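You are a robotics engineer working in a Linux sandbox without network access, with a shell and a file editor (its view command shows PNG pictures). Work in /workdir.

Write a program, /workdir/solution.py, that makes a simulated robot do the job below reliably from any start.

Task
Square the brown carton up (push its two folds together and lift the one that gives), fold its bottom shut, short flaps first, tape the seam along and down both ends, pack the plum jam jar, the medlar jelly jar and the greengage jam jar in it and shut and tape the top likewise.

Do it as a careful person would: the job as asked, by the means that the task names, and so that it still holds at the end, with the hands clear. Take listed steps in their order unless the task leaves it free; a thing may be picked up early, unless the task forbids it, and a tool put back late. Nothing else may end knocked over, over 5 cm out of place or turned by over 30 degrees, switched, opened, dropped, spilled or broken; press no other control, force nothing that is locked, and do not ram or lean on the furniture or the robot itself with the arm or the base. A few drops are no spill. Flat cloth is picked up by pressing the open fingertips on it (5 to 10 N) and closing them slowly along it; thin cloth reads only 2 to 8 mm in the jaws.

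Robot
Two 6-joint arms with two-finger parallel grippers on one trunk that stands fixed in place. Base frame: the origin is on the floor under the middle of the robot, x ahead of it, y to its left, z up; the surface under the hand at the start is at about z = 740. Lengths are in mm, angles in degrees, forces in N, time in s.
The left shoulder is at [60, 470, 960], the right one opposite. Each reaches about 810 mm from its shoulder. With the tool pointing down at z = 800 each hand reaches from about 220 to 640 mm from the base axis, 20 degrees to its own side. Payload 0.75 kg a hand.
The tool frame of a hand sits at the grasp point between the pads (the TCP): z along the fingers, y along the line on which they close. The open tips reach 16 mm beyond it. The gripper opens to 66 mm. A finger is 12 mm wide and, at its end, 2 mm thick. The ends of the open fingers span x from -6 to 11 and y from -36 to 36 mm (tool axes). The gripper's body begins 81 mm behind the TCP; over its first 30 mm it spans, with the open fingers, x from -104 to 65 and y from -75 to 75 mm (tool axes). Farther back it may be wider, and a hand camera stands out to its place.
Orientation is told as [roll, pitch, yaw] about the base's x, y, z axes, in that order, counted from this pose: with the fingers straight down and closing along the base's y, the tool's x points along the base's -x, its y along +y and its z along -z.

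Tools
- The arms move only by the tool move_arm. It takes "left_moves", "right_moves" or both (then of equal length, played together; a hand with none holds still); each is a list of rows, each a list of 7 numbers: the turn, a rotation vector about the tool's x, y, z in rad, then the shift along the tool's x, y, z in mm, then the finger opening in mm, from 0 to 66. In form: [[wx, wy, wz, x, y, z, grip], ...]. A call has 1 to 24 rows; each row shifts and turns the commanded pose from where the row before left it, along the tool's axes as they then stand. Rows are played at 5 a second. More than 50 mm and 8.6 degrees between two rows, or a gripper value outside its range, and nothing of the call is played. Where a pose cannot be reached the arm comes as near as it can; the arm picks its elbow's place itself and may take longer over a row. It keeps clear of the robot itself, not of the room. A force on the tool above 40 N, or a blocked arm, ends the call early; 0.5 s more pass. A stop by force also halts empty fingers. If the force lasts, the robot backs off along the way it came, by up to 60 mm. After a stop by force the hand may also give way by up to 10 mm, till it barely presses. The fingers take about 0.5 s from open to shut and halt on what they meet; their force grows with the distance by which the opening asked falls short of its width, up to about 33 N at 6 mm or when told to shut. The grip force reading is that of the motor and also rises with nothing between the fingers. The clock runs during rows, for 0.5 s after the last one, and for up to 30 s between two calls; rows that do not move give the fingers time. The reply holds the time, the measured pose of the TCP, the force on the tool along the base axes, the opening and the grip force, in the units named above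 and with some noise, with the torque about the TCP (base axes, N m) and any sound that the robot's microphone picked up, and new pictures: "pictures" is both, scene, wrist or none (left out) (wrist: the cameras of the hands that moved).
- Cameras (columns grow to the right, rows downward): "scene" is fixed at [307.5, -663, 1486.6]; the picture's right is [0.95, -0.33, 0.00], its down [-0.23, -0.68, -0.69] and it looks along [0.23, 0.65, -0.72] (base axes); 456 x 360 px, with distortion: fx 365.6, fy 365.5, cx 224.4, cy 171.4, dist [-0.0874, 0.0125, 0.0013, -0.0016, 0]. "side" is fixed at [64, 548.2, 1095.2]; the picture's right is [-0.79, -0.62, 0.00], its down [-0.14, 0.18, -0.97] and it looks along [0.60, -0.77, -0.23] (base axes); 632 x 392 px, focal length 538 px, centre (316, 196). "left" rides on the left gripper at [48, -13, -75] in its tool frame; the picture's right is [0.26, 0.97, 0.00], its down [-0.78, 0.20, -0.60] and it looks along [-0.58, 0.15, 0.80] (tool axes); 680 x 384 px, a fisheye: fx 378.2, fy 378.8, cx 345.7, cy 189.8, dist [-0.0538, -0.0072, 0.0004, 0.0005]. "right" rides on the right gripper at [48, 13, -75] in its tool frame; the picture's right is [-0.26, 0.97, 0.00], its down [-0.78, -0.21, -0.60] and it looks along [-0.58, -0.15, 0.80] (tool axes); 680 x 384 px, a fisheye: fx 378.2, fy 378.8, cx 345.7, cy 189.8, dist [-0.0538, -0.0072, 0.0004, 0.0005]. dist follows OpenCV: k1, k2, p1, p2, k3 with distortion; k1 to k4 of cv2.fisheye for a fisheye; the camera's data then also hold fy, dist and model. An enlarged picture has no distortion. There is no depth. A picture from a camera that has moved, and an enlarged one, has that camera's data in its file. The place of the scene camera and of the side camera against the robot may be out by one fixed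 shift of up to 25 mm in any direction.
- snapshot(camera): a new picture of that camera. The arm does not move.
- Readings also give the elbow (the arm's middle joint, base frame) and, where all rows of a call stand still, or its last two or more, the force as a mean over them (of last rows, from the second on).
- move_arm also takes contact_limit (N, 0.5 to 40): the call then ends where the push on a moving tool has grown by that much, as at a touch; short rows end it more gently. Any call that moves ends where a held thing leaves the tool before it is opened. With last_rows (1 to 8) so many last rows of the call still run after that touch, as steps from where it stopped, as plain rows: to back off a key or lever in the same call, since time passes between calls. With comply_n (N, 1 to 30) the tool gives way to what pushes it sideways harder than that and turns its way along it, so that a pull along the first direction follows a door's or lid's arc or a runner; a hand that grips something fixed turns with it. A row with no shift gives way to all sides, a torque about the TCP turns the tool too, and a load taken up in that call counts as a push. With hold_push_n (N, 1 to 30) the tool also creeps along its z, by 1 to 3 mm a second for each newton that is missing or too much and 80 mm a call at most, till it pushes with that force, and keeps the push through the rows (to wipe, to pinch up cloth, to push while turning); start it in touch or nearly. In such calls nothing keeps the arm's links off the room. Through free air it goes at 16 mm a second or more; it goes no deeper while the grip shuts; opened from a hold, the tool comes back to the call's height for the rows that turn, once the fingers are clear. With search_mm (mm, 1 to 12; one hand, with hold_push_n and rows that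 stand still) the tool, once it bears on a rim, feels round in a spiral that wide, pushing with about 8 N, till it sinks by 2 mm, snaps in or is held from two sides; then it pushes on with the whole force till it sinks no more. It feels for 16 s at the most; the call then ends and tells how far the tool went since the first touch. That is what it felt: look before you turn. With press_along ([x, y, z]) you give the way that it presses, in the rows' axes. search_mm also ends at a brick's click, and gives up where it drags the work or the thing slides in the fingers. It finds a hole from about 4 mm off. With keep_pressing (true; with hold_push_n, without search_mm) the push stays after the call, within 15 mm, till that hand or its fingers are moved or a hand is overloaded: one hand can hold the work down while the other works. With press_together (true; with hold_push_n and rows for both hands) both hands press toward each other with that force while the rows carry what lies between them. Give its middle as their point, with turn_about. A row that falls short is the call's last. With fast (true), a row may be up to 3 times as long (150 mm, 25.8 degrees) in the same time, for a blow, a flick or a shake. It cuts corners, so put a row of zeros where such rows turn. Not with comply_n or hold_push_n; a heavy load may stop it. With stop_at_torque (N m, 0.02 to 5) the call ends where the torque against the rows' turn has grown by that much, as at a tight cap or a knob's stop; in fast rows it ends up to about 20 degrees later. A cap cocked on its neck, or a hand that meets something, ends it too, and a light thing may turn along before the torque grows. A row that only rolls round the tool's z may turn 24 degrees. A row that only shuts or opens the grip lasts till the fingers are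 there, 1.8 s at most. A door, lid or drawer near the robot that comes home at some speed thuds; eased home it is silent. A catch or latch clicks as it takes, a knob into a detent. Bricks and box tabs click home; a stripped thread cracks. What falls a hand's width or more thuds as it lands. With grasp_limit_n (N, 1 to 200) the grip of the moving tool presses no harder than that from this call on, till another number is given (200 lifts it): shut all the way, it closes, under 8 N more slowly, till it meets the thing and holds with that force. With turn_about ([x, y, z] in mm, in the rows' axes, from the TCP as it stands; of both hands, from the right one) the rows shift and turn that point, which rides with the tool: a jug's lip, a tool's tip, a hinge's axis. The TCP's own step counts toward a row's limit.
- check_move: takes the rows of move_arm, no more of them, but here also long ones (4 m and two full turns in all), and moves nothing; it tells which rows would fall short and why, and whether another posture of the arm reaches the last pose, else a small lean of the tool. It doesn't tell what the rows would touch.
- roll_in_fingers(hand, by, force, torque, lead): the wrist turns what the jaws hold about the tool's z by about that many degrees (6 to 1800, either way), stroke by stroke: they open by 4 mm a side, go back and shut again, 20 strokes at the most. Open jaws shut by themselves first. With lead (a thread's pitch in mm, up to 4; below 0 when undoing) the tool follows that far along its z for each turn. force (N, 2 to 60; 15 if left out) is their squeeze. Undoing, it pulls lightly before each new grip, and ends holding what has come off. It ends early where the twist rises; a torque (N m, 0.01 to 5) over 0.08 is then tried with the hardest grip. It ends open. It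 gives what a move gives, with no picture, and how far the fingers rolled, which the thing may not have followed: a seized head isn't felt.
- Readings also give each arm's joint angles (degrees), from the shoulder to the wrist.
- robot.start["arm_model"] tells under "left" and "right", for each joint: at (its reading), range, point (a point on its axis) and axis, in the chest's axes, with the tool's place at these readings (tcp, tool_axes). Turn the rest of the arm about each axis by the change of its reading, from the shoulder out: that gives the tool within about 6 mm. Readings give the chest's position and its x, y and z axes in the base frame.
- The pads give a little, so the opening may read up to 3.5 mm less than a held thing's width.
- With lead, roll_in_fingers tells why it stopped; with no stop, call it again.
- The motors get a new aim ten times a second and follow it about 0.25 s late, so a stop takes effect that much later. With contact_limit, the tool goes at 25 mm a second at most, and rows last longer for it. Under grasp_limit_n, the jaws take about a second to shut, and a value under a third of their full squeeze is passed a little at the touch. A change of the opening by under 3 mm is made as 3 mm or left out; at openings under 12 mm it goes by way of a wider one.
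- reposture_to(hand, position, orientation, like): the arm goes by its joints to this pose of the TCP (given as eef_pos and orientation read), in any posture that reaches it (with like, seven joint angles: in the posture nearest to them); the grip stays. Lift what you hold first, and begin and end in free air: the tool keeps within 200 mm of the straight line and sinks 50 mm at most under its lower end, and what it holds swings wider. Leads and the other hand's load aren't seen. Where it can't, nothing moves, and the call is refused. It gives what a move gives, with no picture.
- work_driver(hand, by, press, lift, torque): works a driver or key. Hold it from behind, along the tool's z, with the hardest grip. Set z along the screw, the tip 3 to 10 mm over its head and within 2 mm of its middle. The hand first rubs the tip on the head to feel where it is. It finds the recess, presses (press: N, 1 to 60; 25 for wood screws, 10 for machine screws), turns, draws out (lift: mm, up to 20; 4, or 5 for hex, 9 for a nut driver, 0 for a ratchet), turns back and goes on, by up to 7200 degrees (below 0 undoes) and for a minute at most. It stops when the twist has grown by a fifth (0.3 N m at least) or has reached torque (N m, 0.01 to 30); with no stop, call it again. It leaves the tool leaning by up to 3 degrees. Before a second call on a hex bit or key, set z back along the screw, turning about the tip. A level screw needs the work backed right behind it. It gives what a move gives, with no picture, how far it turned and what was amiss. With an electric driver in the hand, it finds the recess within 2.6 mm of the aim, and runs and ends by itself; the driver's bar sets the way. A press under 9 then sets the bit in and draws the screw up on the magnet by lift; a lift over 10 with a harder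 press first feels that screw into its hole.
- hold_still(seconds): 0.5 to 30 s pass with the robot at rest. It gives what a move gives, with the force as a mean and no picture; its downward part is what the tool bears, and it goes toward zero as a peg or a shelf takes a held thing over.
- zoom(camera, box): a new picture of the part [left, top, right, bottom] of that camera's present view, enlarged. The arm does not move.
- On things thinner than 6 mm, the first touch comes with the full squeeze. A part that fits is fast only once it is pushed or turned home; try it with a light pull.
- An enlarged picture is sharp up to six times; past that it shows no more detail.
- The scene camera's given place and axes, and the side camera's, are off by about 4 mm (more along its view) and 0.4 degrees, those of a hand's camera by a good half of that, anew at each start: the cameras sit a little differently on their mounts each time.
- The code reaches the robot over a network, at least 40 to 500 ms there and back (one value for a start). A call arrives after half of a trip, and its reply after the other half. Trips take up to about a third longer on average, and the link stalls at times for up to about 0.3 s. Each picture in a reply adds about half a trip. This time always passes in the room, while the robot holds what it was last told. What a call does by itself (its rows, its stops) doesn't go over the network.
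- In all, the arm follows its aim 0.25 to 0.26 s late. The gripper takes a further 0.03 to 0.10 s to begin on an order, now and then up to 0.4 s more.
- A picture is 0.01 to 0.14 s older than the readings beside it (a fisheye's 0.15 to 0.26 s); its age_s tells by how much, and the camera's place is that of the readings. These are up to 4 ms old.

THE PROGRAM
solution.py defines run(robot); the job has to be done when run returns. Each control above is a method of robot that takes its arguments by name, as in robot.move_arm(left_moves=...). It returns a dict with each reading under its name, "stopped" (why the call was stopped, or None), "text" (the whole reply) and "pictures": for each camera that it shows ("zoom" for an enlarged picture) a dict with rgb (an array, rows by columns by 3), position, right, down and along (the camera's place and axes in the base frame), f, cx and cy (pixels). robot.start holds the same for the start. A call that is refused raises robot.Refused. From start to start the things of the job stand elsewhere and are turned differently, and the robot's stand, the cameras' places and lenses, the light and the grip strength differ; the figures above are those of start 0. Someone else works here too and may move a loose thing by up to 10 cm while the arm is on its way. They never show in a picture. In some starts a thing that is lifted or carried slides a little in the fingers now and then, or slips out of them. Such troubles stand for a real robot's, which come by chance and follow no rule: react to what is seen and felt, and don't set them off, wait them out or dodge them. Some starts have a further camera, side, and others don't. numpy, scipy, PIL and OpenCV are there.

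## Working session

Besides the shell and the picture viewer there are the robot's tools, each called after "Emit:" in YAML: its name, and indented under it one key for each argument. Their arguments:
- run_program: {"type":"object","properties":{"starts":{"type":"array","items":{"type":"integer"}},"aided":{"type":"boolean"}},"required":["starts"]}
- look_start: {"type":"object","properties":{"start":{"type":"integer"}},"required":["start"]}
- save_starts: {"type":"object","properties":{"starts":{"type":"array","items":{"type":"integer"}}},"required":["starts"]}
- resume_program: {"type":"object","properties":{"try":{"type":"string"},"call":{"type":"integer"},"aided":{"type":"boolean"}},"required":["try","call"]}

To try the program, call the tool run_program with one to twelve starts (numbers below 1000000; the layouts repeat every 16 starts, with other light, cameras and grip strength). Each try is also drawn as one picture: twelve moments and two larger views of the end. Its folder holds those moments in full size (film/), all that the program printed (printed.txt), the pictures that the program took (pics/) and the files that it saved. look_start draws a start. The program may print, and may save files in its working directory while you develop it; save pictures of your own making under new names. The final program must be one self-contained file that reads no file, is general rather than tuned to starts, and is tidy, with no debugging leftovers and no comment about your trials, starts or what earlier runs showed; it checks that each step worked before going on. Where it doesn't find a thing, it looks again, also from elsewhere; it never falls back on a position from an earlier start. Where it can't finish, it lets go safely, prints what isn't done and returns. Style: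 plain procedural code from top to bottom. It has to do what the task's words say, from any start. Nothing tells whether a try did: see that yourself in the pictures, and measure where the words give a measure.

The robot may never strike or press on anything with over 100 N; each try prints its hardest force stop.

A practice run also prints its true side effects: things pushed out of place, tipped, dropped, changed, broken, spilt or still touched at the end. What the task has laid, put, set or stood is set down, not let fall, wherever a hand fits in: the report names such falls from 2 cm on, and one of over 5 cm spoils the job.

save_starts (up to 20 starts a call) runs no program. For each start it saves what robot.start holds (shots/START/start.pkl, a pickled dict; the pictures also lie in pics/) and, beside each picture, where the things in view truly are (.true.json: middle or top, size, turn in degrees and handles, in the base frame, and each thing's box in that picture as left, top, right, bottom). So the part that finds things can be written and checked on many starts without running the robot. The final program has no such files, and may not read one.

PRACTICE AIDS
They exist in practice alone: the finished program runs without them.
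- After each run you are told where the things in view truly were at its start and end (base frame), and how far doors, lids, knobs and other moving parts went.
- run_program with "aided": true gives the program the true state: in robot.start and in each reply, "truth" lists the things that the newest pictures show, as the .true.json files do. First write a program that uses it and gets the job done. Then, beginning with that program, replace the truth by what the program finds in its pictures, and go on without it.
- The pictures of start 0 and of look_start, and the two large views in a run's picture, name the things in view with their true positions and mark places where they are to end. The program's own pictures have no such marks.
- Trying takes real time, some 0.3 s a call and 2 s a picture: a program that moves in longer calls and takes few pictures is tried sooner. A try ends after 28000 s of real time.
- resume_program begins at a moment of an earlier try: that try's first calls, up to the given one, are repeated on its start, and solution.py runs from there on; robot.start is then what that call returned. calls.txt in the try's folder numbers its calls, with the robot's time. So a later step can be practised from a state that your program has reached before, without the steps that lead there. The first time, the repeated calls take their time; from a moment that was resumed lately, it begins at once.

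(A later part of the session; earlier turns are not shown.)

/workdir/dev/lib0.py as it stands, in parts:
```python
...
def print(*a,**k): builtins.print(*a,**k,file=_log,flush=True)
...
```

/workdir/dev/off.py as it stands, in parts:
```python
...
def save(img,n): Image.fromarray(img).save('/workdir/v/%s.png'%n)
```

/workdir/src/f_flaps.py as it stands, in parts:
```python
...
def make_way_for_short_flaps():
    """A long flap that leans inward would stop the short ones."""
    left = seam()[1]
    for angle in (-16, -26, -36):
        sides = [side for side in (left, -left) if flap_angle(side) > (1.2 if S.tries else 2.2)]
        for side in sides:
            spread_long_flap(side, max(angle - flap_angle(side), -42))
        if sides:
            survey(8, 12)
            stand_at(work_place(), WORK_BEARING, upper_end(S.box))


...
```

View /workdir/runs/089_start201/film.png

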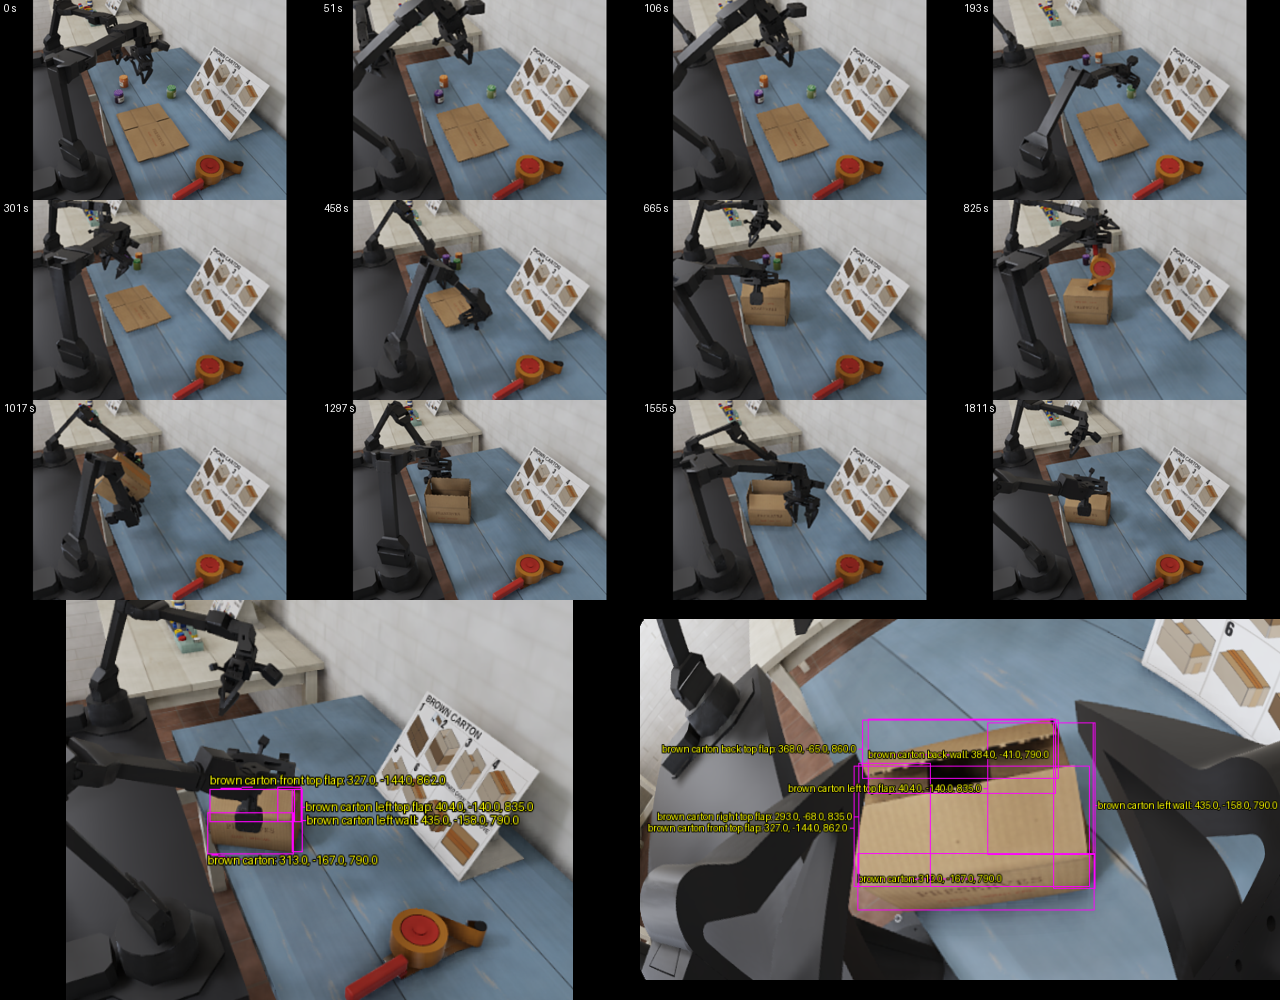

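```bash
cd /workdir; cut -c1-230 runs/089_start201/log.txt | head -120; grep -n -i "stop\|block" runs/089_start201/calls.txt | tail
```

```text
posture left 24 2 (21 44 117 -66 -71 1.5)
recheck carry_box 0.99 2.6
carried C (357 -102 790) yaw 153 up (-0 -0 57) sq 87 bb:90 rb:90 fb:90 lb:90 L (2 3 3) (-2 15 9) 66 R (1 3 2) (-3 -5 6) 66
survey 1 C (359 -107 789) yaw 153 up (-0 -0 57) sq 87 fb:90 bb:90 lb:90 rb:90
  is C (356 -104 790) yaw 154 up (-0 0 57) sq 87 bb:90 rb:90 fb:90 lb:90
CK w t 1276.2
spread C (357 -102 794) yaw 154 up (1 3 57) sq 87 bb:90 rb:90 fb:90 lb:90 bt:-11 L (4 5 -2) (2 4 -2) 0 R (-0 -0 0) (-5 -8 1) 0
survey 1 C (359 -105 789) yaw 152 up (0 0 57) sq 87 fb:90 bb:90 lb:90 rb:90
  is C (356 -103 790) yaw 153 up (-0 -0 57) sq 87 bb:90 rb:90 fb:90 lb:90
posture right 17.9 0 (29 26 144 -66 -54 9.4)
spread C (356 -104 794) yaw 152 up (-2 -3 57) sq 87 bb:90 rb:90 fb:90 lb:90 ft:-14 L (1 -0 1) (0 8 2) 0 R (-1 -1 -1) (-4 -6 -4) 0
survey 0.99 C (359 -105 789) yaw 152 up (0 -0 57) sq 87 fb:90 bb:90 lb:90 rb:90
  is C (356 -102 790) yaw 153 up (-0 0 57) sq 87 bb:90 rb:90 fb:90 lb:90
follow 1 (0.27 1.3 -0.36) (-0.12 0.04 -0.41)
  is C (356 -102 790) yaw 153 up (-0 0 57) sq 87 bb:90 rb:90 fb:90 lb:90
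left long C (331 -145 790) yaw 153 up (0 0 57) sq 87 bb:90 rb:90 fb:90 lb:90 L (1 -1 -0) (2 2 1) 66 R (-2 0 5) (0 0 -0) 66
follow 0.25 (-8.5 -1.8 0.25) (0.18 -0.19 0.03)
  is C (331 -145 790) yaw 153 up (0 0 57) sq 87 bb:90 rb:90 fb:90 lb:90
right long C (320 -168 790) yaw 154 up (-0 -0 57) sq 87 bb:90 rb:90 fb:90 lb:90 ft:67 L (-1 1 -1) (5 -4 -1) 66 R (-1 -1 -2) (-0 1 0) 0
survey 0.94 C (321 -170 790) yaw 153 up (0 0 57) sq 89 fb:90 bb:90 lb:90 rb:90 ft:6
  is C (320 -168 790) yaw 154 up (-0 -0 57) sq 87 bb:90 rb:90 fb:90 lb:90 ft:38
CK x t 1401.8
posture left 22 2 (43 69 55 96 70 -138)
posture right 4.1 1 (10.4 45 153 -55 -90 3)
STOP (right hand out of reach, approached as far as the arm can: row 18 (row 18: the arm would meet the robot's body; short by 3.0 mm and 1.0 degrees))
recheck carry_box 0.76 2.5
carried C (357 -108 790) yaw 154 up (-0 -0 57) sq 87 bb:90 rb:90 fb:90 lb:90 ft:38 L (-1 -1 2) (2 11 6) 66 R (-0 -1 3) (-12 -16 8) 66
survey 0.93 C (360 -110 788) yaw 153 up (-0 0 57) sq 87 fb:90 bb:90 lb:90 rb:90 ft:3
  is C (357 -107 790) yaw 154 up (-0 -0 57) sq 87 bb:90 rb:90 fb:90 lb:90 ft:38
posture right 19.4 0 (28 27 144 -67 -54 9)
spread C (358 -106 790) yaw 153 up (0 -0 57) sq 87 bb:90 rb:90 fb:90 lb:90 ft:38 L (-1 -1 0) (-7 8 0) 0 R (1 -0 -0) (-2 0 -2) 0
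survey 0.84 C (362 -109 789) yaw 152 up (0 -0 57) sq 87 fb:90 bb:90 lb:90 rb:90 ft:-3
  is C (358 -106 790) yaw 153 up (-0 -0 57) sq 87 bb:90 rb:90 fb:90 lb:90 ft:38
recheck fold_short_flaps 0.62 2.9
STOP stopped in row 2 (left hand): the force on the tool passed its limit at 42 N (the readings are from after the stop); the commanded pose is now the measured one
TROUBLE <lambda> a hand is blocked t 1515.4
survey 0.99 C (361 -124 789) yaw 154 up (0 -0 57) sq 87 fb:90 bb:90 lb:90 rb:90 ft:39
  is C (358 -122 790) yaw 155 up (0 0 57) sq 87 bb:90 rb:90 fb:90 lb:90 ft:38
posture left 23 2 (36 69 55 93 75 -139)
recheck carry_box 0.95 2.3
carried C (357 -107 790) yaw 153 up (0 0 57) sq 87 bb:90 rb:90 fb:90 lb:90 ft:38 L (-0 -0 1) (-2 14 4) 66 R (0 -0 2) (-8 -14 4) 66
survey 0.99 C (360 -108 789) yaw 153 up (0 0 57) sq 87 fb:90 bb:90 lb:90 rb:90 ft:39
  is C (357 -106 790) yaw 153 up (0 -0 57) sq 87 bb:90 rb:90 fb:90 lb:90 ft:38
spread C (358 -104 791) yaw 152 up (0 1 57) sq 87 bb:90 rb:90 fb:90 lb:90 bt:-15 ft:38 L (6 3 0) (4 3 -1) 0 R (-0 1 1) (-5 -7 1) 0
posture right 19.2 0 (28 26 144 -67 -54 9.2)
spread C (357 -105 791) yaw 152 up (-0 -0 57) sq 87 bb:90 rb:90 fb:90 lb:90 ft:-43 L (1 -1 -1) (7 -8 3) 0 R (0 0 -0) (-2 -3 -4) 0
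survey 0.98 C (365 -94 788) yaw 145 up (0 -0 57) sq 88 fb:90 bb:90 lb:90 rb:90 ft:-7 bt:-3
  is C (361 -91 790) yaw 146 up (-0 -0 57) sq 87 bb:90 rb:90 fb:90 lb:90 ft:-7
recheck carry_box 0.91 2.3
carried C (353 -101 790) yaw 154 up (-0 -0 57) sq 87 bb:90 rb:90 fb:90 lb:90 ft:-7 L (3 4 2) (4 11 -0) 66 R (1 2 0) (-6 -10 4) 66
survey 1 C (356 -103 789) yaw 153 up (0 -0 57) sq 87 fb:90 bb:90 lb:90 rb:90 ft:-7 bt:-3
  is C (353 -101 790) yaw 154 up (-0 -0 57) sq 87 bb:90 rb:90 fb:90 lb:90 ft:-7
recheck fold_short_flaps 0.94 2.9
short held C (354 -98 790) yaw 152 up (-0 -0 57) sq 87 bb:90 rb:90 fb:90 lb:90 rt:104 ft:-7 lt:108 L (1 1 -1) (2 -2 2) 0 R (-2 1 -3) (1 3 0) 0
wedged C (359 -101 790) yaw 151 up (-0 -0 57) sq 87 bb:90 rb:90 fb:90 lb:90 rt:98 ft:-7 lt:87 L (-1 2 -5) (2 -6 -2) 0 R (2 -2 -0) (5 3 0) 48
follow 1 (5 1.8 0.01) (-0.13 0.03 -3)
  is C (359 -101 790) yaw 151 up (0 -0 57) sq 87 bb:90 rb:90 fb:90 lb:90 rt:97 ft:-7 lt:87
left long C (354 -104 790) yaw 151 up (0 0 57) sq 87 bb:90 rb:90 fb:90 lb:90 bt:90 rt:99 ft:-7 lt:90 L (-4 -2 -1) (4 5 3) 66 R (-3 -5 -1) (-0 -4 1) 48
follow 0.7 (-13.9 -8 0.78) (0.16 0.07 -2.8)
  is C (341 -112 790) yaw 152 up (-0 -0 57) sq 87 bb:90 rb:90 fb:90 lb:90 bt:90 rt:90 ft:-7 lt:90
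right long C (348 -104 790) yaw 148 up (-0 -0 57) sq 87 bb:90 rb:90 fb:90 lb:90 bt:84 rt:90 ft:90 lt:90 L (2 1 2) (-5 3 2) 66 R (1 1 2) (4 2 9) 0
survey 1 C (351 -106 790) yaw 147 up (-0 -0 57) sq 87 fb:90 bb:90 lb:90 rb:90 ft:48 bt:52 lt:88 rt:86
  is C (348 -104 790) yaw 148 up (-0 -0 57) sq 87 bb:90 rb:90 fb:90 lb:90 bt:52 rt:89 ft:48 lt:89
RESULT True
```

```bash
cd /workdir; python3 - <<'E'
from PIL import Image
import glob
fs=sorted(glob.glob('runs/089_start201/[0-9][0-9]_*.png'))
ims=[Image.open(f).convert('RGB') for f in fs]
print([ (f.split('/')[-1],i.size) for f,i in zip(fs,ims)])
from PIL import ImageDraw
W=5;w,h=300,240
M=Image.new('RGB',(W*w,((len(ims)+W-1)//W)*h))
for k,(f,i) in enumerate(zip(fs,ims)):
    c=i.crop((90,90,290,250)).resize((w,h),Image.LANCZOS); ImageDraw.Draw(c).text((3,3),f.split('/')[-1],fill=(255,255,0))
    M.paste(c,((k%W)*w,(k//W)*h))
M.save('v/a.png')
E
```

```text
[('03_carried.png', (632, 392)), ('06_spread.png', (632, 392)), ('07_spread.png', (456, 360)), ('10_spread.png', (632, 392)), ('11_spread.png', (456, 360)), ('15_left long.png', (632, 392)), ('17_right long.png', (632, 392)), ('20_wrong.png', (456, 360)), ('23_carried.png', (632, 392)), ('26_spread.png', (632, 392)), ('35_carried.png', (632, 392)), ('38_spread.png', (632, 392)), ('39_spread.png', (632, 392)), ('44_carried.png', (632, 392)), ('49_short held.png', (632, 392)), ('50_wedged.png', (632, 392)), ('52_left long.png', (632, 392)), ('54_right long.png', (632, 392)), ('57_end.png', (456, 360))]
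```

```bash
cd /workdir; cat dev/lib.py; cat dev/pm.py; ls runs/088_start1021/pics | sed -n '/^9[2-6]/p' | tr '\n' ' '; echo; ls runs/084_start1000/pics | sed -n '/^5[5-9]/p' | tr '\n' ' '; cat runs/088_start1021/pics/930_right.json; cat src/d_looking.py
```

```text
import glob,pickle,sys
exec(''.join(open(f).read() for f in sorted(glob.glob('/workdir/src/[a-y]_*.py'))))
def note(*a): pass
from PIL import Image
np.set_printoptions(precision=1,suppress=True,linewidth=150)
S.errors={h:np.zeros((3,6)) for h in HANDS}; S.load={h:np.zeros((0,4)) for h in HANDS}; S.things={}
def refresh(v):
    "recompute the colour measures of an old view"
    import inspect
    pic=dict(rgb=v.rgb,position=v.position,right=v.axes[:,0],down=v.axes[:,1],along=v.axes[:,2],f=1,cx=0,cy=0)
    rep=pickle.load(open('/workdir/shots/0/start.pkl','rb')); w=make_view('scene',pic,rep); v.tones=w.tones; v.light=w.light; return v
_h=open('/workdir/dev/h.py').read(); D=SimpleNamespace(last={},T={},flaps={},square=90.,fake=True)
exec(_h[_h.index('def true_box'):_h.index('def truth')])
"""python3 dev/pm.py RUN cols scale n,n,n : montage of a run's own pictures -> v/a.png"""
import sys,glob
from PIL import Image,ImageDraw
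d,cols,sc=sys.argv[1],int(sys.argv[2]),float(sys.argv[3])
fs=[glob.glob('/workdir/runs/%s/pics/%s_*.png'%(d,n))[0] for n in sys.argv[4].split(',')]
w,h=int(680*sc),int(384*sc); M=Image.new('RGB',(w*cols,h*((len(fs)+cols-1)//cols)))
for i,f in enumerate(fs):
    im=Image.open(f).convert('RGB').resize((w,h),Image.LANCZOS); ImageDraw.Draw(im).text((4,4),f.split('/')[-1],fill='yellow'); M.paste(im,(i%cols*w,i//cols*h))
M.save('/workdir/v/a.png')
925_left.json 925_left.png 927_right.json 927_right.png 930_right.json 930_right.png 933_right.json 933_right.png 936_right.json 936_right.png 939_right.json 939_right.png 942_right.json 942_right.png 953_left.json 953_left.png 955_right.json 955_right.png 959_right.json 959_right.png 962_right.json 962_right.png 965_right.json 965_right.png 968_right.json 968_right.png 
567_right.json 567_right.png 570_right.json 570_right.png 574_right.json 574_right.png 577_right.json 577_right.png 580_right.json 580_right.png 592_left.json 592_left.png 594_right.json 594_right.png 597_right.json 597_right.png {"position": [380.9, -425.3, 1072.8], "right": [0.0434, 0.9936, -0.1039], "down": [0.9546, -0.0106, 0.2978], "along": [0.2948, -0.1121, -0.949], "f": 378.2, "cx": 345.7, "cy": 189.8, "fy": 378.8, "dist": [-0.0538, -0.0072, 0.0004, 0.0005], "model": "fisheye", "age_s": 0.188}
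# ---------------------------------------------------------------- looking

def begin(robot):
    S.robot, S.things, S.jars, S.packed, S.maybe = robot, {}, {}, [], []
    S.box, S.doubted, S.held = None, STILL, {h: None for h in HANDS}
    S.gun_home, S.gun_astray = None, False
    S.errors, S.load = {h: np.zeros((3, 6)) for h in HANDS}, {h: NOTHING for h in HANDS}
    S.weight, S.point = {h: 0 for h in HANDS}, {h: STILL for h in HANDS}
    S.aim, S.command, S.lead, S.trim, S.push, S.unsure = {}, {}, {}, {}, {}, {}
    take(robot.start)
    S.opening = {h: min(max(width(h), 0), 66) for h in HANDS}
    for hand in HANDS:
        start_afresh(hand)


def look(name):
    wait(.5)
    return make_view(name, S.robot.snapshot(camera=name)["pictures"][name], S.reply)


def camera_pose(hand, target, toward, elevation, distance, roll=0):
    """The pose at which a hand's camera faces a target from a level direction."""
    s = SIDE[hand]
    along = -toward * cos(elevation) - Z * sin(elevation)
    R = turn(along * roll) @ tool_axes(along, np.cross(along, Z)) @ tool_axes(vec(-.58, .15 * s, .8), vec(.26 * s, .97, 0)).T
    return target - along * distance - R @ (vec(48, -13 * s, -75) - TCP_TO_TIP), R


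def face(hand, target, bearing, elevation, distance):
    """Takes a hand to where its camera faces a target, as nearly from the given side as it can."""
    best, blocks = (-1e9, None), obstacles()
    for swing in (0, -20, 20, -45, 45):
        for rise in (0, 12, -12):
            for roll in range(0, 360, 30):
                pose = camera_pose(hand, target, heading(bearing + swing), min(elevation + rise, 88), distance, roll)
                q, room = joints_for(hand, pose, 1)
                score = -abs(swing) - abs(rise) - .1 * np.abs(q - S.aim[hand]).sum()
                if room > 8 and score > best[0] and clearance(hand, q, 66, blocks) > 25:
                    best = score, q
    if best[1] is None:
        raise Unreachable("the %s hand finds no place to look from" % hand)
    travel(hand, best[1], 66)


def put_carton(box):
    S.box, S.things["carton"] = box, panels(box)


def fit_carton(views, box, doubt, flaps=None):
    """Fits a carton on the table to the views.

    doubt is in mm; flaps gives the doubt in the angles of those that may have moved.
    """
    flaps = flaps or {}

    def shaped(x):
        angles = {**box.flaps, **{key: box.flaps.get(key, 0) + a for key, a in zip(flaps, x[7:])}}
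        rise = 0 if standing(box) else WIDTH / 2 * (sin(box.square + x[6]) - sin(box.square))
        return carton(box.middle + x[:3] + Z * rise, turn(x[3:6]) @ box.axes, box.square + x[6], angles)

    def model(view, x):
        return view, brown_part(shaped(x))

    spread = vec(doubt, doubt, 2, 1, 1, doubt / 2, doubt / 3, *flaps.values())
    scales = [s for s in (32, 24, 16, 10, 6, 4, 2.5, 1.5, 1.5) if s < 1.5 * max([doubt, *flaps.values()]) + 3]
    x, _, share = fit_outline(views, model, spread, scales)
    return shaped(x), share


def survey(doubt=8, flap_doubt=6):
    """Looks at the carton with both hands and brings its model up to date. S.maybe lists shapes that it may have instead."""
    views, first = [], S.box

    def fit(shape, doubt):
        upper = [(wall, upper_end(shape)) for wall in WALLS if standing(shape)]
        return fit_carton(views, shape, doubt, {key: flap_doubt for key in upper if shape.flaps.get(key) != 90})

    def sought(shape):
        yaw = azimuth(shape.axes[:, 0])
        place, found, _ = search(views, carton_marks(shape), shape.middle, 160, yaw + np.arange(-40, 41, 4), 5)
        return carton(place + Z * shape.middle[2], turn(Z * (found - yaw)) @ shape.axes, shape.square, shape.flaps)

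    for bearing, elevation, distance, enough in ((100, 55, 330, .8), (140, 62, 430, .78), (120, 72, 470, .7))[not standing(first):]:
        for hand in HANDS:
            face(hand, first.middle + Z * 40 * standing(first), SIDE[hand] * bearing, elevation, distance)
        views += [look(hand) for hand in HANDS]
        box, share = fit(first, doubt)
        for shape in (first, *S.maybe):
            if share < .9:
                box, share = max((box, share), fit(sought(shape), 14), key=lambda found: found[1])
        note("survey", share, *show(box))  #D
        if share > enough:
            S.maybe = []
            put_carton(box)
            truth("  is", (), ())  #D
            return
    raise Trouble("the carton does not look as it should")


def follow(hand):
    """Brings the carton's model up to date from where a hand stands, while the other one holds the work."""
    box, share = fit_carton([look(hand)], S.box, 8)
    note("follow", share, box.middle - S.box.middle, turn_of(box.axes @ S.box.axes.T))  #D
    if share > .7:
        put_carton(box)


def recheck(*hands):
    """A last look before the hands touch the carton. A doubt that a survey has since cleared is not raised again."""
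    box, share = fit_carton([look(hand) for hand in hands], S.box, 6)
    off = norm(box.middle - S.box.middle) + 1.5 * norm(turn_of(box.axes @ S.box.axes.T))
    note("recheck", sys._getframe(1).f_code.co_name, share, off)  #D
    if (share < .6 or off > 11) and norm(S.box.middle - S.doubted) > 5:
        S.doubted = S.box.middle
        raise Trouble("the carton is not where it was")
```

```bash
cd /workdir; sed -i 's/for angle in (-16, -26, -36):/for angle in (-21, -29, -37):/' src/f_flaps.py; python3 - <<'E'
from PIL import Image,ImageDraw
import glob
fs=[glob.glob('runs/088_start1021/pics/%s_*.png'%n)[0] for n in '930 933 936 939 942'.split()]+[glob.glob('runs/084_start1000/pics/%s_*.png'%n)[0] for n in '567 570 574 577 580'.split()]
w,h=476,269;M=Image.new('RGB',(w*3,h*4))
for i,f in enumerate(fs):
    im=Image.open(f).convert('RGB').resize((w,h),Image.LANCZOS); ImageDraw.Draw(im).text((4,4),f.split('/')[1][-4:]+' '+f.split('/')[-1],fill='yellow'); M.paste(im,(i%3*w,i//3*h))
M.save('v/a.png')
E
sed -n 330,420p src/c_vision.py; cat src/i_job.py
```

```text
                a, b = hull.points[corners[corners > 0]]
                n = int(norm(b - a) / spacing + .75)
                rows += [(i, a + (b - a) * (k + .5) / n, plane[:3], True) for k in range(n)]
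    return map(np.array, zip(*rows))


def edge_evidence(view, model, x, scale):
    """Across each outline point, how much each place looks like that edge; and how the points move with x."""
    camera, blocks = model(x)
    plain = len(blocks[0]) == 3
    index, local, outward, rim = (outline if plain else silhouette)(camera.position, blocks)
    tones = np.array(["brown" if plain else b[3] for b in blocks])[index]

    def pixels(values, offset=0):
        camera, blocks = model(values)
        return project(camera, block_points(blocks, index, local + offset))

    uv = pixels(x)
    normal = unit(pixels(x, outward) - uv)
    slopes = np.stack([((pixels(x + .1 * e) - uv) * normal).sum(1) / .1 for e in np.eye(len(x))], 1)
    width = int(np.clip(scale / 2, 2, 8))
    reach = int(2.5 * scale + width + 1)
    across = np.arange(-reach, reach + 1.0)
    grid = uv[:, None] + across[:, None] * normal[:, None]

    def profile(image):
        return sum(sample(image, grid + k * normal[:, None, ::-1] * [1, -1]) for k in (-3, 0, 3)) / 3

    def fall(image, w):
        return cv2.filter2D(profile(image), -1, np.r_[np.ones(w), 0, -np.ones(w)][None] / w)

    clear = cv2.erode((profile(view.clear) > .99).astype(np.uint8), np.ones((1, 2 * width + 1), np.uint8))
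    inner = .4 * ramp(np.abs(fall(view.light, 2)), 0, .25) ** 2 * (scale < 8)
    outer = sum(ramp(fall(view.tones[tone], width), 0, 1) ** 2 * (tones == tone)[:, None] for tone in set(tones))
    if plain:
        outer = np.maximum(outer, ramp(fall(view.tones["ochre"], width), 0, 1) ** 2 * (scale < 8))
    evidence = (np.where(rim[:, None], outer, inner) if plain else outer + 5 * inner * (scale < 5)) * clear
    return evidence, across, slopes, rim & (clear[:, reach] > 0)


def fit_outline(views, model, spread, scales):
    """Finds the values x, around zero by spread, for which model(view, x) = (camera, blocks) fits the views.

    Returns x, its covariance and the share of the silhouette that was found.
    """
    x, prior = np.zeros(len(spread)), np.diag(1 / np.square(spread))
    for scale in scales:
        found = [edge_evidence(v, lambda values: model(v, values), x, scale) for v in views]
        evidence, slopes, rim = (np.concatenate([f[k] for f in found]) for k in (0, 2, 3))
        across, step = found[0][1], np.zeros(len(x))
        for _ in range(4):
            likely = evidence * np.exp(-.5 * ((across - (slopes @ step)[:, None]) / scale) ** 2)
            weight = likely.max(1) / (likely.max(1) + .1) / (scale * scale + 1) / 4
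            information = slopes.T * weight @ slopes + prior
            step = np.linalg.solve(information, slopes.T * weight @ (likely @ across / (likely.sum(1) + 1e-9)) - prior @ x)
        x = x + step
    return x, np.linalg.inv(information), (likely.max(1)[rim] > .15).sum() / max(rim.sum(), 25)


def fingertips(view):
    """Where the corners of the open fingertips should lie in a hand's view."""
    p, R = true_pose(view.hand, view.joints[view.hand], view.errors)
    return project(view, p + np.array([(6, 33.2, 0), (6, -33.2, 0)]) @ R.T)


def find_fingertips(views):
    """Where they do lie. The fingers stand still in the views of a hand, while the room moves."""
    light = np.sort([cv2.GaussianBlur(v.rgb.max(2).astype(np.float32), (0, 0), .7) for v in views], 0)[2:].mean(0)
    corners = []
    for slant, corner in zip((.35, -.35), fingertips(views[0])):
        left, top = (corner - 45).astype(int)
        window = light[top:top + 110, left:left + 90]
        labels = cv2.connectedComponents((window < np.percentile(window, [10, 75]).mean()).astype(np.uint8))[1]
        rows, columns = np.nonzero(labels == np.bincount(labels[labels > 0]).argmax())
        height = rows + slant * columns
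        highest = height < height.min() + 1.5
        corners.append((left + columns[highest].mean(), top + rows[highest].mean()))
    return np.array(corners)


def calibrate(views, place):
    """Finds the arms' errors and the flat carton's place (x, y, yaw) from hand views of it."""
    spread = np.array([[1, 1, 1, 3, 3, 3], [2.5, 2.5, 2.5, .3, .3, .3], [2.3, 2.3, 2.3, .3, .3, .3]])
    slack = np.diag(np.square([.7, .7, .7, .15, .15, .15]))
    own = {h: [v for v in views if v.hand == h] for h in HANDS}
    tips = {h: find_fingertips(own[h]) for h in HANDS}
    for doubt, scales in ((4, (32, 24, 16, 10, 6, 4, 2.5)), (1.5, (10, 6, 4, 2.5, 1.5)), (1, (4, 2.5, 1.5, 1.5))):
        blocks, start, sightings = brown_part(flat_carton(*place)), place, []
        for view in map(placed, views):
            d, covariance, share = fit_outline([view], lambda v, x: (nudged(v, x), blocks), doubt * vec(4, 4, 4, 1, 1, 1), scales)
            if share > .6:


# ---------------------------------------------------------------- the job

def raise_hand(hand):
    p, R = aimed(hand)
    for way in (Z * 60 - R[:, 2] * 30, Z * 60, -R[:, 2] * 40):
        with suppress(Trouble):
            return glide(goal(hand, push=STILL), goal(hand, (p + way, R)), speed=10)


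def back_off():
    """Takes the hands off the work, puts back what they hold and brings the arms to rest."""
    slacken(*HANDS)
    glide({hand: (None, None, STILL) for hand in HANDS})
    for hand in HANDS:
        thing = S.held[hand]
        if thing == "jar" and not S.weight[hand]:
            put_jar(S.taken[0], jar_at(where(hand)[0]))
        if thing == "tape gun" and not S.weight[hand]:
            put_gun(gun_at(*where(hand)[0][:2], azimuth(S.gun[1][:, 0])))
        if thing == "carton" or not S.weight[hand]:
            let_go(hand, max(S.opening[hand], min(width(hand) + 20, 66)))
        raise_hand(hand)
    for hand in HANDS:
        if S.held[hand] == "jar":
            set_jar_down(hand, S.jars[S.taken[0]], S.taken[1])
        if S.held[hand] == "tape gun":
            rest("left")
            return_gun()
        rest(hand)


def attempt(step):
    """Does a step. Where it goes wrong, backs off, looks at the carton anew and tries again. Tells whether it is done."""
    for tries in range(8):
        S.tries = tries
        try:
            if tries:
                back_off()
            if tries and step is not find_things:
                survey(12, 12)
            step()
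            return True
        except (Trouble, S.robot.Refused) as trouble:
            print("Trouble: %s." % trouble)
            note("TROUBLE", step.__name__, str(trouble), "t", str(S.reply["time_s"]))  #D
    return False


STEPS = (("find the things", find_things), ("move the jars aside", park_jars), ("lay the carton ready", place_flat_carton),
         ("square it up", square_up), ("stand it bottom up", lambda: stand_at(work_place(), WORK_BEARING, -1)),
         ("fold its bottom shut", lambda: shut_flaps(-1)), ("tape its bottom", tape_seam), ("lay the tape gun aside", stow_gun),
         ("pack the jars", pack_jars), ("fold its top shut", lambda: shut_flaps(1)), ("tape its top", tape_seam),
         ("put the tape gun back", stow_gun))


def run(robot):
    begin(robot)
    done = 0
    done = resumed()  #D
    while done < len(STEPS) and attempt(STEPS[done][1]):
        done += 1
        checkpoint(done)  #D
    print("Not done: %s." % ", ".join(words for words, _ in STEPS[done:]) if STEPS[done:] else "The carton is packed and taped.")
    try:
        if STEPS[done:]:
            back_off()
        rest(*HANDS)
    except (Trouble, robot.Refused) as trouble:
        print("The arms stay where they are: %s." % trouble)
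```

View /workdir/v/a.png

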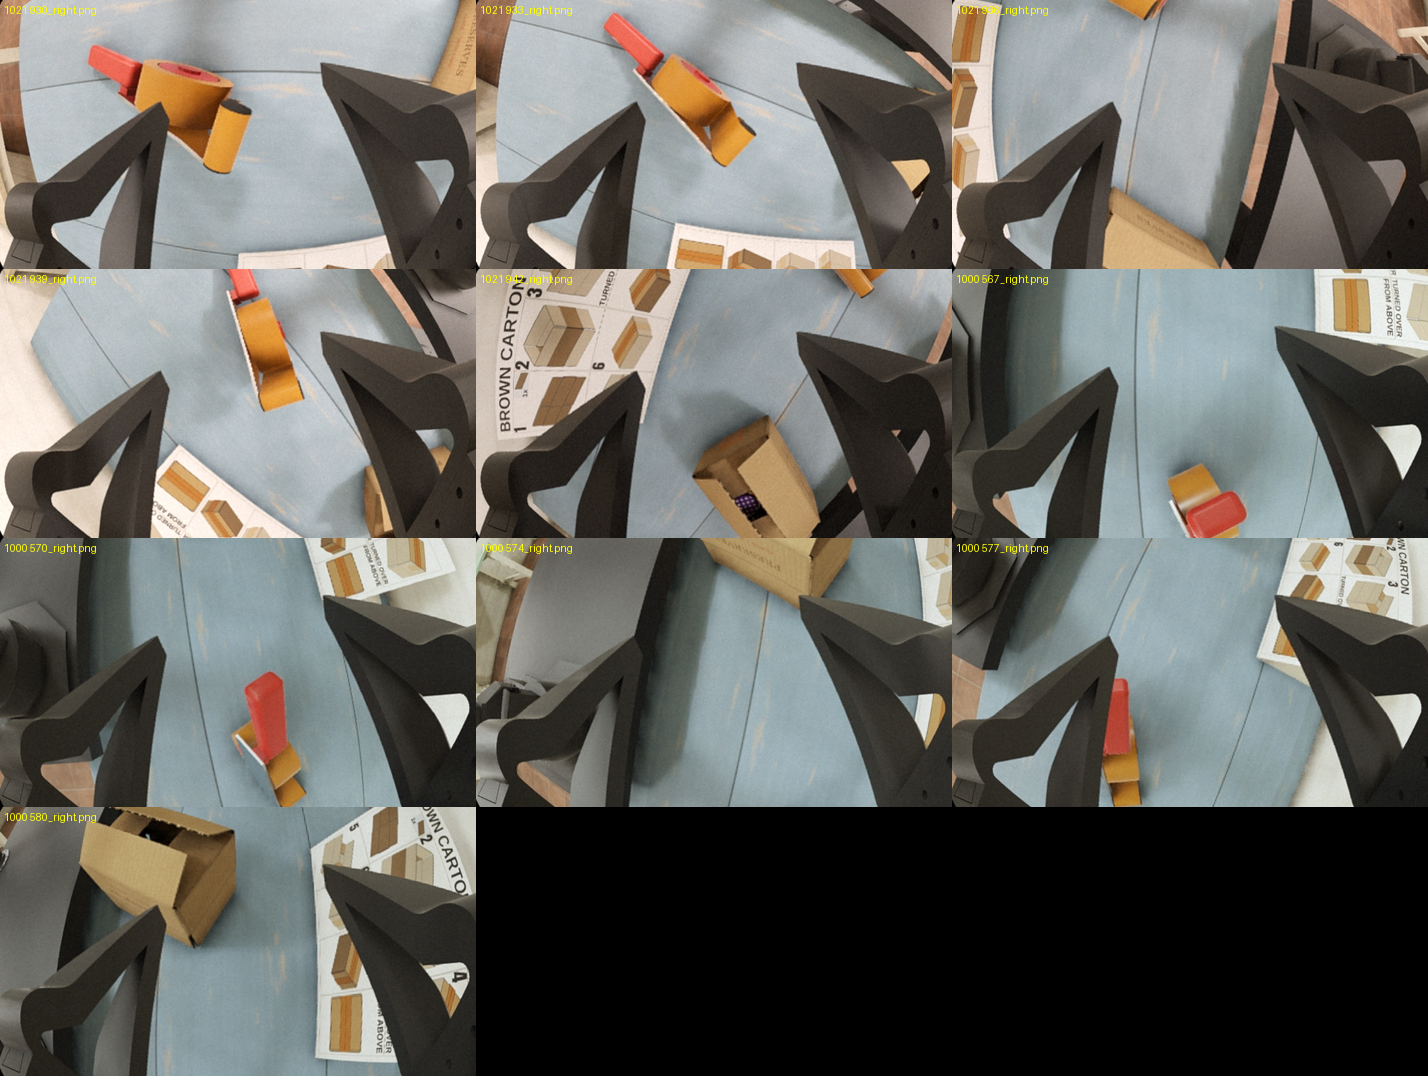

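```bash
cd /workdir; cat dev/h.py dev/mk.py dev/yt.py dev/x34.py; grep -n "gun" src/d_start.py src/d_up.py src/e_box.py src/g_jars.py; sed -n 290,420p src/h_tape.py
```

```text
# ---------------------------------------------------------------- dev harness
import sys, pickle, builtins, base64, traceback, time
from PIL import Image
_log = open('log.txt', 'w')
def _f(a):
    if isinstance(a, dict): return ' '.join('%s:%s' % (k if not isinstance(k, tuple) else k[0][0] + 'tb'[k[1] < 0], _f(v)) for k, v in a.items())
    if isinstance(a, (list, tuple, np.ndarray)): return '(' + ' '.join(_f(x) for x in a) + ')'
    if isinstance(a, (float, np.floating)): return ('%.2f' % a).rstrip('0').rstrip('.') if abs(a) < 1 else ('%.1f' % a).replace('.0', '') if abs(a) < 20 else '%.0f' % a
    return str(a)
def note(*a): builtins.print(*[_f(x) for x in a], file=_log, flush=True)
D = SimpleNamespace(last={}, raw=[], n=0, T={}, flaps={}, square=2., fake=False, side=1, dense=False)
def shot(cam, name):
    r = S.robot.snapshot(camera=cam); D.n += 1
    for t in r.get('truth') or []: D.T[t['name']] = t
    if not D.fake: Image.fromarray(r['pictures'][cam]['rgb']).save('%02d_%s.png' % (D.n, name))
    return r
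def true_box(T):
    for n, t in T.items():
        w = n.split()
        if n.endswith('wall'): D.square = 180 - t['now'] if 'back' in n else t['now']
        if n.endswith('flap'): D.flaps[w[2], 1 if w[3] == 'top' else -1] = t['now']
    box = carton(np.zeros(3), np.eye(3), D.square, D.flaps); a = []; b = []
    for n, t in T.items():
        w = n.split()
        if n == 'brown carton' or n.endswith('wall'): a.append(wall_frame(box, w[2] if len(w) > 2 else 'front')[0]); b.append(t['centre'])
        if n.endswith('flap'):
            k = w[2], 1 if w[3] == 'top' else -1; H = hinge(box, *k); a += [H[0], on_flap(H, D.flaps[k], 35.3, -CARD / 2)]; b += [t['pivot'], t['centre']]
    if len(a) < 4: return None
    a = np.array(a); b = np.array(b); R = Rotation.align_vectors(b - b.mean(0), a - a.mean(0))[0].as_matrix()
    return carton(b.mean(0) - R @ a.mean(0), R, D.square, D.flaps)
def show(box): return 'C', np.round(box.middle), 'yaw', azimuth(box.axes[:, 0]), 'up', np.round(box.axes[:, 1] * 57.3), 'sq', box.square, {k: round(v) for k, v in box.flaps.items() if abs(v) > 2.5}
def truth(tag, cams=('side',), hands=HANDS):
    if D.fake: return getattr(S, 'box', None)
    D.T = {} if cams else dict(D.last)
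    for c in cams:
        try: shot(c, tag)
        except S.robot.Refused: shot('scene', tag)
    box = true_box(D.T)
    note(tag, *(show(box) if box else ()), *[x for h in hands for x in (h[0].upper(), np.round(lag(h)), np.round(S.reply[h + '_ft_force']), round(width(h)))])
    return box
def zoom_at(cam, P, rad, name):
    if D.fake: return
    r = S.robot.snapshot(camera=cam); v = make_view(cam, r['pictures'][cam], S.reply); u = project(v, P); k = v.focal[0] * rad / norm(P - v.position); H, W = v.rgb.shape[:2]
    r = S.robot.zoom(camera=cam, box=[int(b) for b in (max(0, u[0] - k * W / H), max(0, u[1] - k), min(W, u[0] + k * W / H), min(H, u[1] + k))]); D.n += 1
    Image.fromarray(r['pictures']['zoom']['rgb']).save('%02d_%s.png' % (D.n, name))
def checkpoint(name):
    S.ck=name; wait(.5); name=str(name); note('CK', name, 't', str(S.reply['time_s']))
    pickle.dump(({k: v for k, v in vars(S).items() if k != 'robot'}, D.flaps, D.square), open('ck_%s.pkl' % name, 'wb'))
def keep(name, obj):
    if not D.fake: pickle.dump(obj, open(name + '.pkl', 'wb'))
_play0=play; SERVO=[]
def play(track, **o):
    r=_play0(track, **o); who=sys._getframe(1).f_code.co_name
    if r: SERVO.extend((who,h,S.aim[h],S.lead[h],S.trim[h].copy(),S.joints[h],S.reply[h+'_ft_force'],S.push[h],S.reply[h+'_wrist_torque'],S.command[h]) for h in track[0])
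    return r
def look(name):
    wait(.5); r=S.robot.snapshot(camera=name); v=make_view(name,r['pictures'][name],S.reply); D.n+=1
    D.last={**(D.last if D.n-getattr(D,'lastn',0)==1 else {}),**{t['name']:t for t in r.get('truth') or []}}; D.lastn=D.n
    keep('v%03d'%D.n,(name,r['pictures'][name],{k:x for k,x in S.reply.items() if k not in('pictures','truth')},r.get('truth'),S.errors,getattr(S,'box',None),sys._getframe(1).f_code.co_name))
    return v
def my_state(): return STATE[min(STATE,key=lambda t:abs(t-S.robot.start['time_s']))]
def resumed():
    if not STATE: return 0
    s, D.flaps, D.square = pickle.loads(base64.b64decode(my_state()[0])); vars(S).update(s); take(S.robot.start); return S.ck
_run=run
def run(robot):
    try:
        S.robot=robot
        if STATE and my_state()[1]: globals()['experiment']=globals()[my_state()[1]]
        if 'experiment' in globals(): begin(robot); S.tries=0; resumed(); experiment()
        else: _run(robot)
    except Exception: note(*[l.strip() for l in traceback.format_exc().split('\n') if l.strip(' ~^')][-9:]) if not D.fake else traceback.print_exc()
    keep('servo',SERVO)
"""python3 dev/mk.py EXP1,EXP2 [runs/X/ck_name.pkl[:function] ...] : builds the dev solution.py, prints the resume calls"""
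import sys,glob,pickle,base64,os,re
src=''.join(open(f).read() for f in sorted(glob.glob('/workdir/src/[a-y]_*.py')))
state={}
for a in sys.argv[2:]:
    f,_,fn=a.partition(':'); s=pickle.load(open(f,'rb')); t=s[0]['reply']['time_s']; pickle.dump(s,open('/tmp/ck.pkl','wb')); s[0].pop('reply'); state[round(t,1)]=base64.b64encode(pickle.dumps(s)).decode(),fn
    d=os.path.dirname(f); c=[l.split()[0] for l in open(d+'/calls.txt') if abs(float(l.split()[1])-t)<.06]; print('resume',os.path.basename(d),c)
open('/workdir/solution.py','w').write(src+open('/workdir/dev/h.py').read()+'STATE=%r\n'%state+''.join(open('/workdir/dev/%s.py'%f).read() for f in sys.argv[1].split(',')))
OFF=vec(5,-1.5,0)
def roller_truth():
    if D.fake or not D.dense or (aimed('right')[0]-S.box.middle)@seam()[0]<-30: return
    D.T={t['name']:t for t in S.robot.snapshot(camera='scene')['truth']}
    if 'red tape gun' not in D.T: D.T.update({t['name']:t for t in S.robot.snapshot(camera='right')['truth']})
    t=D.T.get('red tape gun'); b=true_box(D.T)
    if not t or not b: return
    c,h=np.array(t['centre']),np.array(t['handles'][0]); p,R=where('right'); O0,G0=held_gun(S.seat,twist_of(R,S.push['right'])); O0=p+R@O0; G0=R@G0
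    def f(x):
        G=turn(x)@G0; return np.r_[(G@vec(93.4,17,0)-(c-h)),np.degrees(np.arccos(G[2,2]))-t['tilt'],x*.02]
    G=turn(least_squares(f,np.zeros(3)).x)@G0; r=c-G@vec(-138.5,50.5,-1)
    a=unit(level(b.axes[:,0])); a=a*np.sign(a@heading(-20)); B=np.array([a,Z,np.cross(a,Z)]); u,v,w=(B@G).T
    note('   TRUE roller',np.round(B@(r-b.middle-Z*49.75)),'e',np.degrees(np.arctan2(-u[1],u[0])),'axis',np.degrees(w[:2]),'model err',np.round(B@(O0-S.box.middle-r+b.middle)),'box',np.round(B@(b.middle-S.box.middle)),wrap(azimuth(a)-azimuth(seam()[0])))
def fake_hooks():
    global see_gun
    see_gun=lambda:1
    if STATE:
        global locate_gun, fit_gun
        def locate_gun(): S.gun_home=S.gun_home or S.gun
        def fit_gun(v,p,y,*a): return S.gun,1
        global take_hold
        def take_hold(h,t,*a): S.held[h]=t
        global width
        def width(h): return 50
def gun_truth(tag):
    if D.fake: return
    for cam in ('scene','right'):
        t={t['name']:t for t in S.robot.snapshot(camera=cam).get('truth') or []}.get('red tape gun')
        if t: break
    if not t: return note('  gun',tag,'unseen')
    c,h=np.array(t['centre']),np.array(t['handles'][0]); d=c-h
    note('  gun',tag,'h-tip',np.round(h-where('right')[0]),'cz',c[2],'droop',-np.degrees(np.arcsin(d[2]/norm(d))),'tilt',t.get('tilt'),'w',round(width('right')),'lag',np.round(lag('right')))
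def experiment():
    find_things(); locate_gun(); home=S.gun_home; m=gun_middle(home); yaw=azimuth(home[1][:,0]); checkpoint('a')
    for k,(dx,dy,dyaw,side) in enumerate(((0,0,0,-1),(0,0,0,1),(-10,-20,-50,-1),(0,0,0,1))):
        S.gun_home=gun_at(m[0]+dx,m[1]+dy,yaw+dyaw,side); note('FLIP',k,m[:2]+vec(dx,dy),yaw+dyaw,side)
        try: S.tries=0; carry_gun_home(); S.gun_astray=True; locate_gun()
        except Trouble as e: note('TROUBLE',str(e)); back_off(); gun_truth('after'); shot('scene','trouble'); locate_gun()
src/d_start.py:78:    gun = search(views, gun_marks(1), vec(440, -480, 0), 260, range(0, 360, 4))
src/d_start.py:80:    note(jars, gun, leaflet)  #D
src/d_start.py:81:    if min(gun[2], leaflet[2]) < .3 or min(found[2] for found in jars.values()) < .45:
src/d_start.py:82:        raise Trouble("a jar, the tape gun or the leaflet is not to be seen")
src/d_start.py:86:    put_gun(gun_at(*gun[0][:2], gun[1]))
src/e_box.py:10:    """Where both arms reach the carton well, and the tape gun stays clear of the leaflet."""


def hold_carton():
    """The left fingertips press the carton on the table, beside the seam."""
    along, left = seam()
    pose = S.box.middle + Z * HALF_HEIGHT + along * 30 + left * 50, leaning(Y, 40, -Y)
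    travel("left", posture("left", [[moved(pose, Z * 60), pose]], 0, but=["carton"])[1], 0)
    go("left", moved(pose, Z * 8))
    glide(goal("left", pose, None, -Z * 16), speed=3)


def lay_tape():
    """Rolls up the far wall, along the seam and down the near wall, and tips the gun to cut."""
    along, wall = seam()[0], LENGTH / 2 + CARD + ROLLER
    way = [(135, 0, 90), (wall, -45, 90), (wall, 12, 90), (-92, 12, 84), (-wall, 12, 30), (-wall, -48, 32), (-wall - 8, -48, 70)]
    travel("right", posture("right", [[roller_at(*step)["right"][0] for step in way]], 18, but=["carton"])[1], pace=.6)
    see_gun()
    hold_long_flaps()
    roll((wall + 9, -45, 90), pressing=STILL, times=2)
    roll((wall, -45, 90, -1), (wall, -45, 90, -5), pressing=along, times=2)
    roll((wall, -25, 90, -5, -1), pressing=along)
    roll((wall, -6, 90, -3, -1.5), pressing=along)
    slacken("right")
    roll((113, 3, 90, -2.5, -1.5), (106, 10, 90, -2.5, -1.5), (101, 13, 90, -2.5, -1), (92, 13, 90, -2))
    see_gun()
    roll((89, 14, 90, -2), pressing=STILL)
    roll((88, ROLLER, 90, -1.5, 7), pressing=Z)
    see_gun()
    roll((8, ROLLER, 90, -1.5, 7), pressing=Z)
    lift_left()
    hold_carton()
    roll((-45, ROLLER, 88, -1.5, 7), pressing=Z)
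    roll((-92, ROLLER, 84, -1.5, 7), pressing=Z)
    roll((-92, ROLLER, 80, -1.5, 4), (-91, ROLLER, 64, -1.5, 3), pressing=Z)
    see_gun()
    roll((-92, ROLLER, 45, -2, 2.5), pressing=Z)
    see_gun()
    slacken("right")
    roll((-102, 12, 38, -2.5), (-112, 12, 30, -2.5))
    for height in (-20, -27, -34):
        roll((-120, 4, 25, -1, 1), (-120, height, 25, 0, 1))
        see_gun()
        roll((-wall, height, 25, 5), pressing=along, times=2)
        if lag("right") @ along < 12:
            break
        slacken("right")
        roll((-100, 14, 25), (-122, 14, 25))
    else:
        raise Trouble("the roller does not stay on the near wall")
    see_gun()
    roll((-wall, -17, 25, 6), pressing=along, times=2)
    for height, pitch in ((-25, 25), (-36, 26), (-48, 29)):
        roll((-wall, height, pitch, 5.5, 1), pressing=along)
        see_gun()
    roll(*[(-wall - max(0, 24.5 * sin(pitch) - 11.5 * cos(pitch) - ROLLER), -48, pitch, 3) for pitch in (40, 52, 60, 70)])
    slacken("right")
    roll((-150, -48, 70), (-150, 30, 60))
    lift_left()


def tape_shows(hand, points, bearings, elevation):
    """Whether the carton is warmer in colour at all the points than to both sides of them."""
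    left, taped = seam()[1], np.zeros(len(points), bool)
    for bearing in bearings:
        face(hand, points[~taped][:7].mean(0), bearing, elevation, 270)
        view = look(hand)
        uv = project(view, points + vec(-42, -10, 10, 42)[:, None, None] * left)
        warmth, clear = sample(view.warmth, uv), sample(view.clear, uv).min(0) > .99
        contrast = warmth[1:3].min(0) - warmth[::3].max(0)
        note("tape", np.round(contrast * 100 * clear))  #D
        taped |= clear & (contrast > .12)
        if taped.all():
            return True
    return False


def is_taped():
    along = seam()[0]
    top, down = S.box.middle + Z * HALF_HEIGHT, row(-Z * 10, -Z * 38, 8)
    bearing, end = azimuth(along), along * (LENGTH / 2 + CARD)
    rest("right")
    so_far = (tape_shows("left", top - end + down, bearing + vec(150, 175), 40)
              and tape_shows("left", top + row(-along * 90, along * 90, 13), bearing + vec(160, 160, 115, 90), 75))
    rest("left")
    return so_far and tape_shows("right", top + end + down, bearing + vec(-40, -15), 50)


def tape_seam():
    stow_gun()
    stand_at(work_place(), WORK_BEARING, upper_end(S.box))
    if not (S.tries and is_taped()):
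        fetch_gun()
        lay_tape()
        return_gun()
        survey()
        if not is_taped():
            raise Trouble("the tape does not cover the seam and both ends")
    along, left = seam()
    set_flaps(90, along, -along, left, -left)
```

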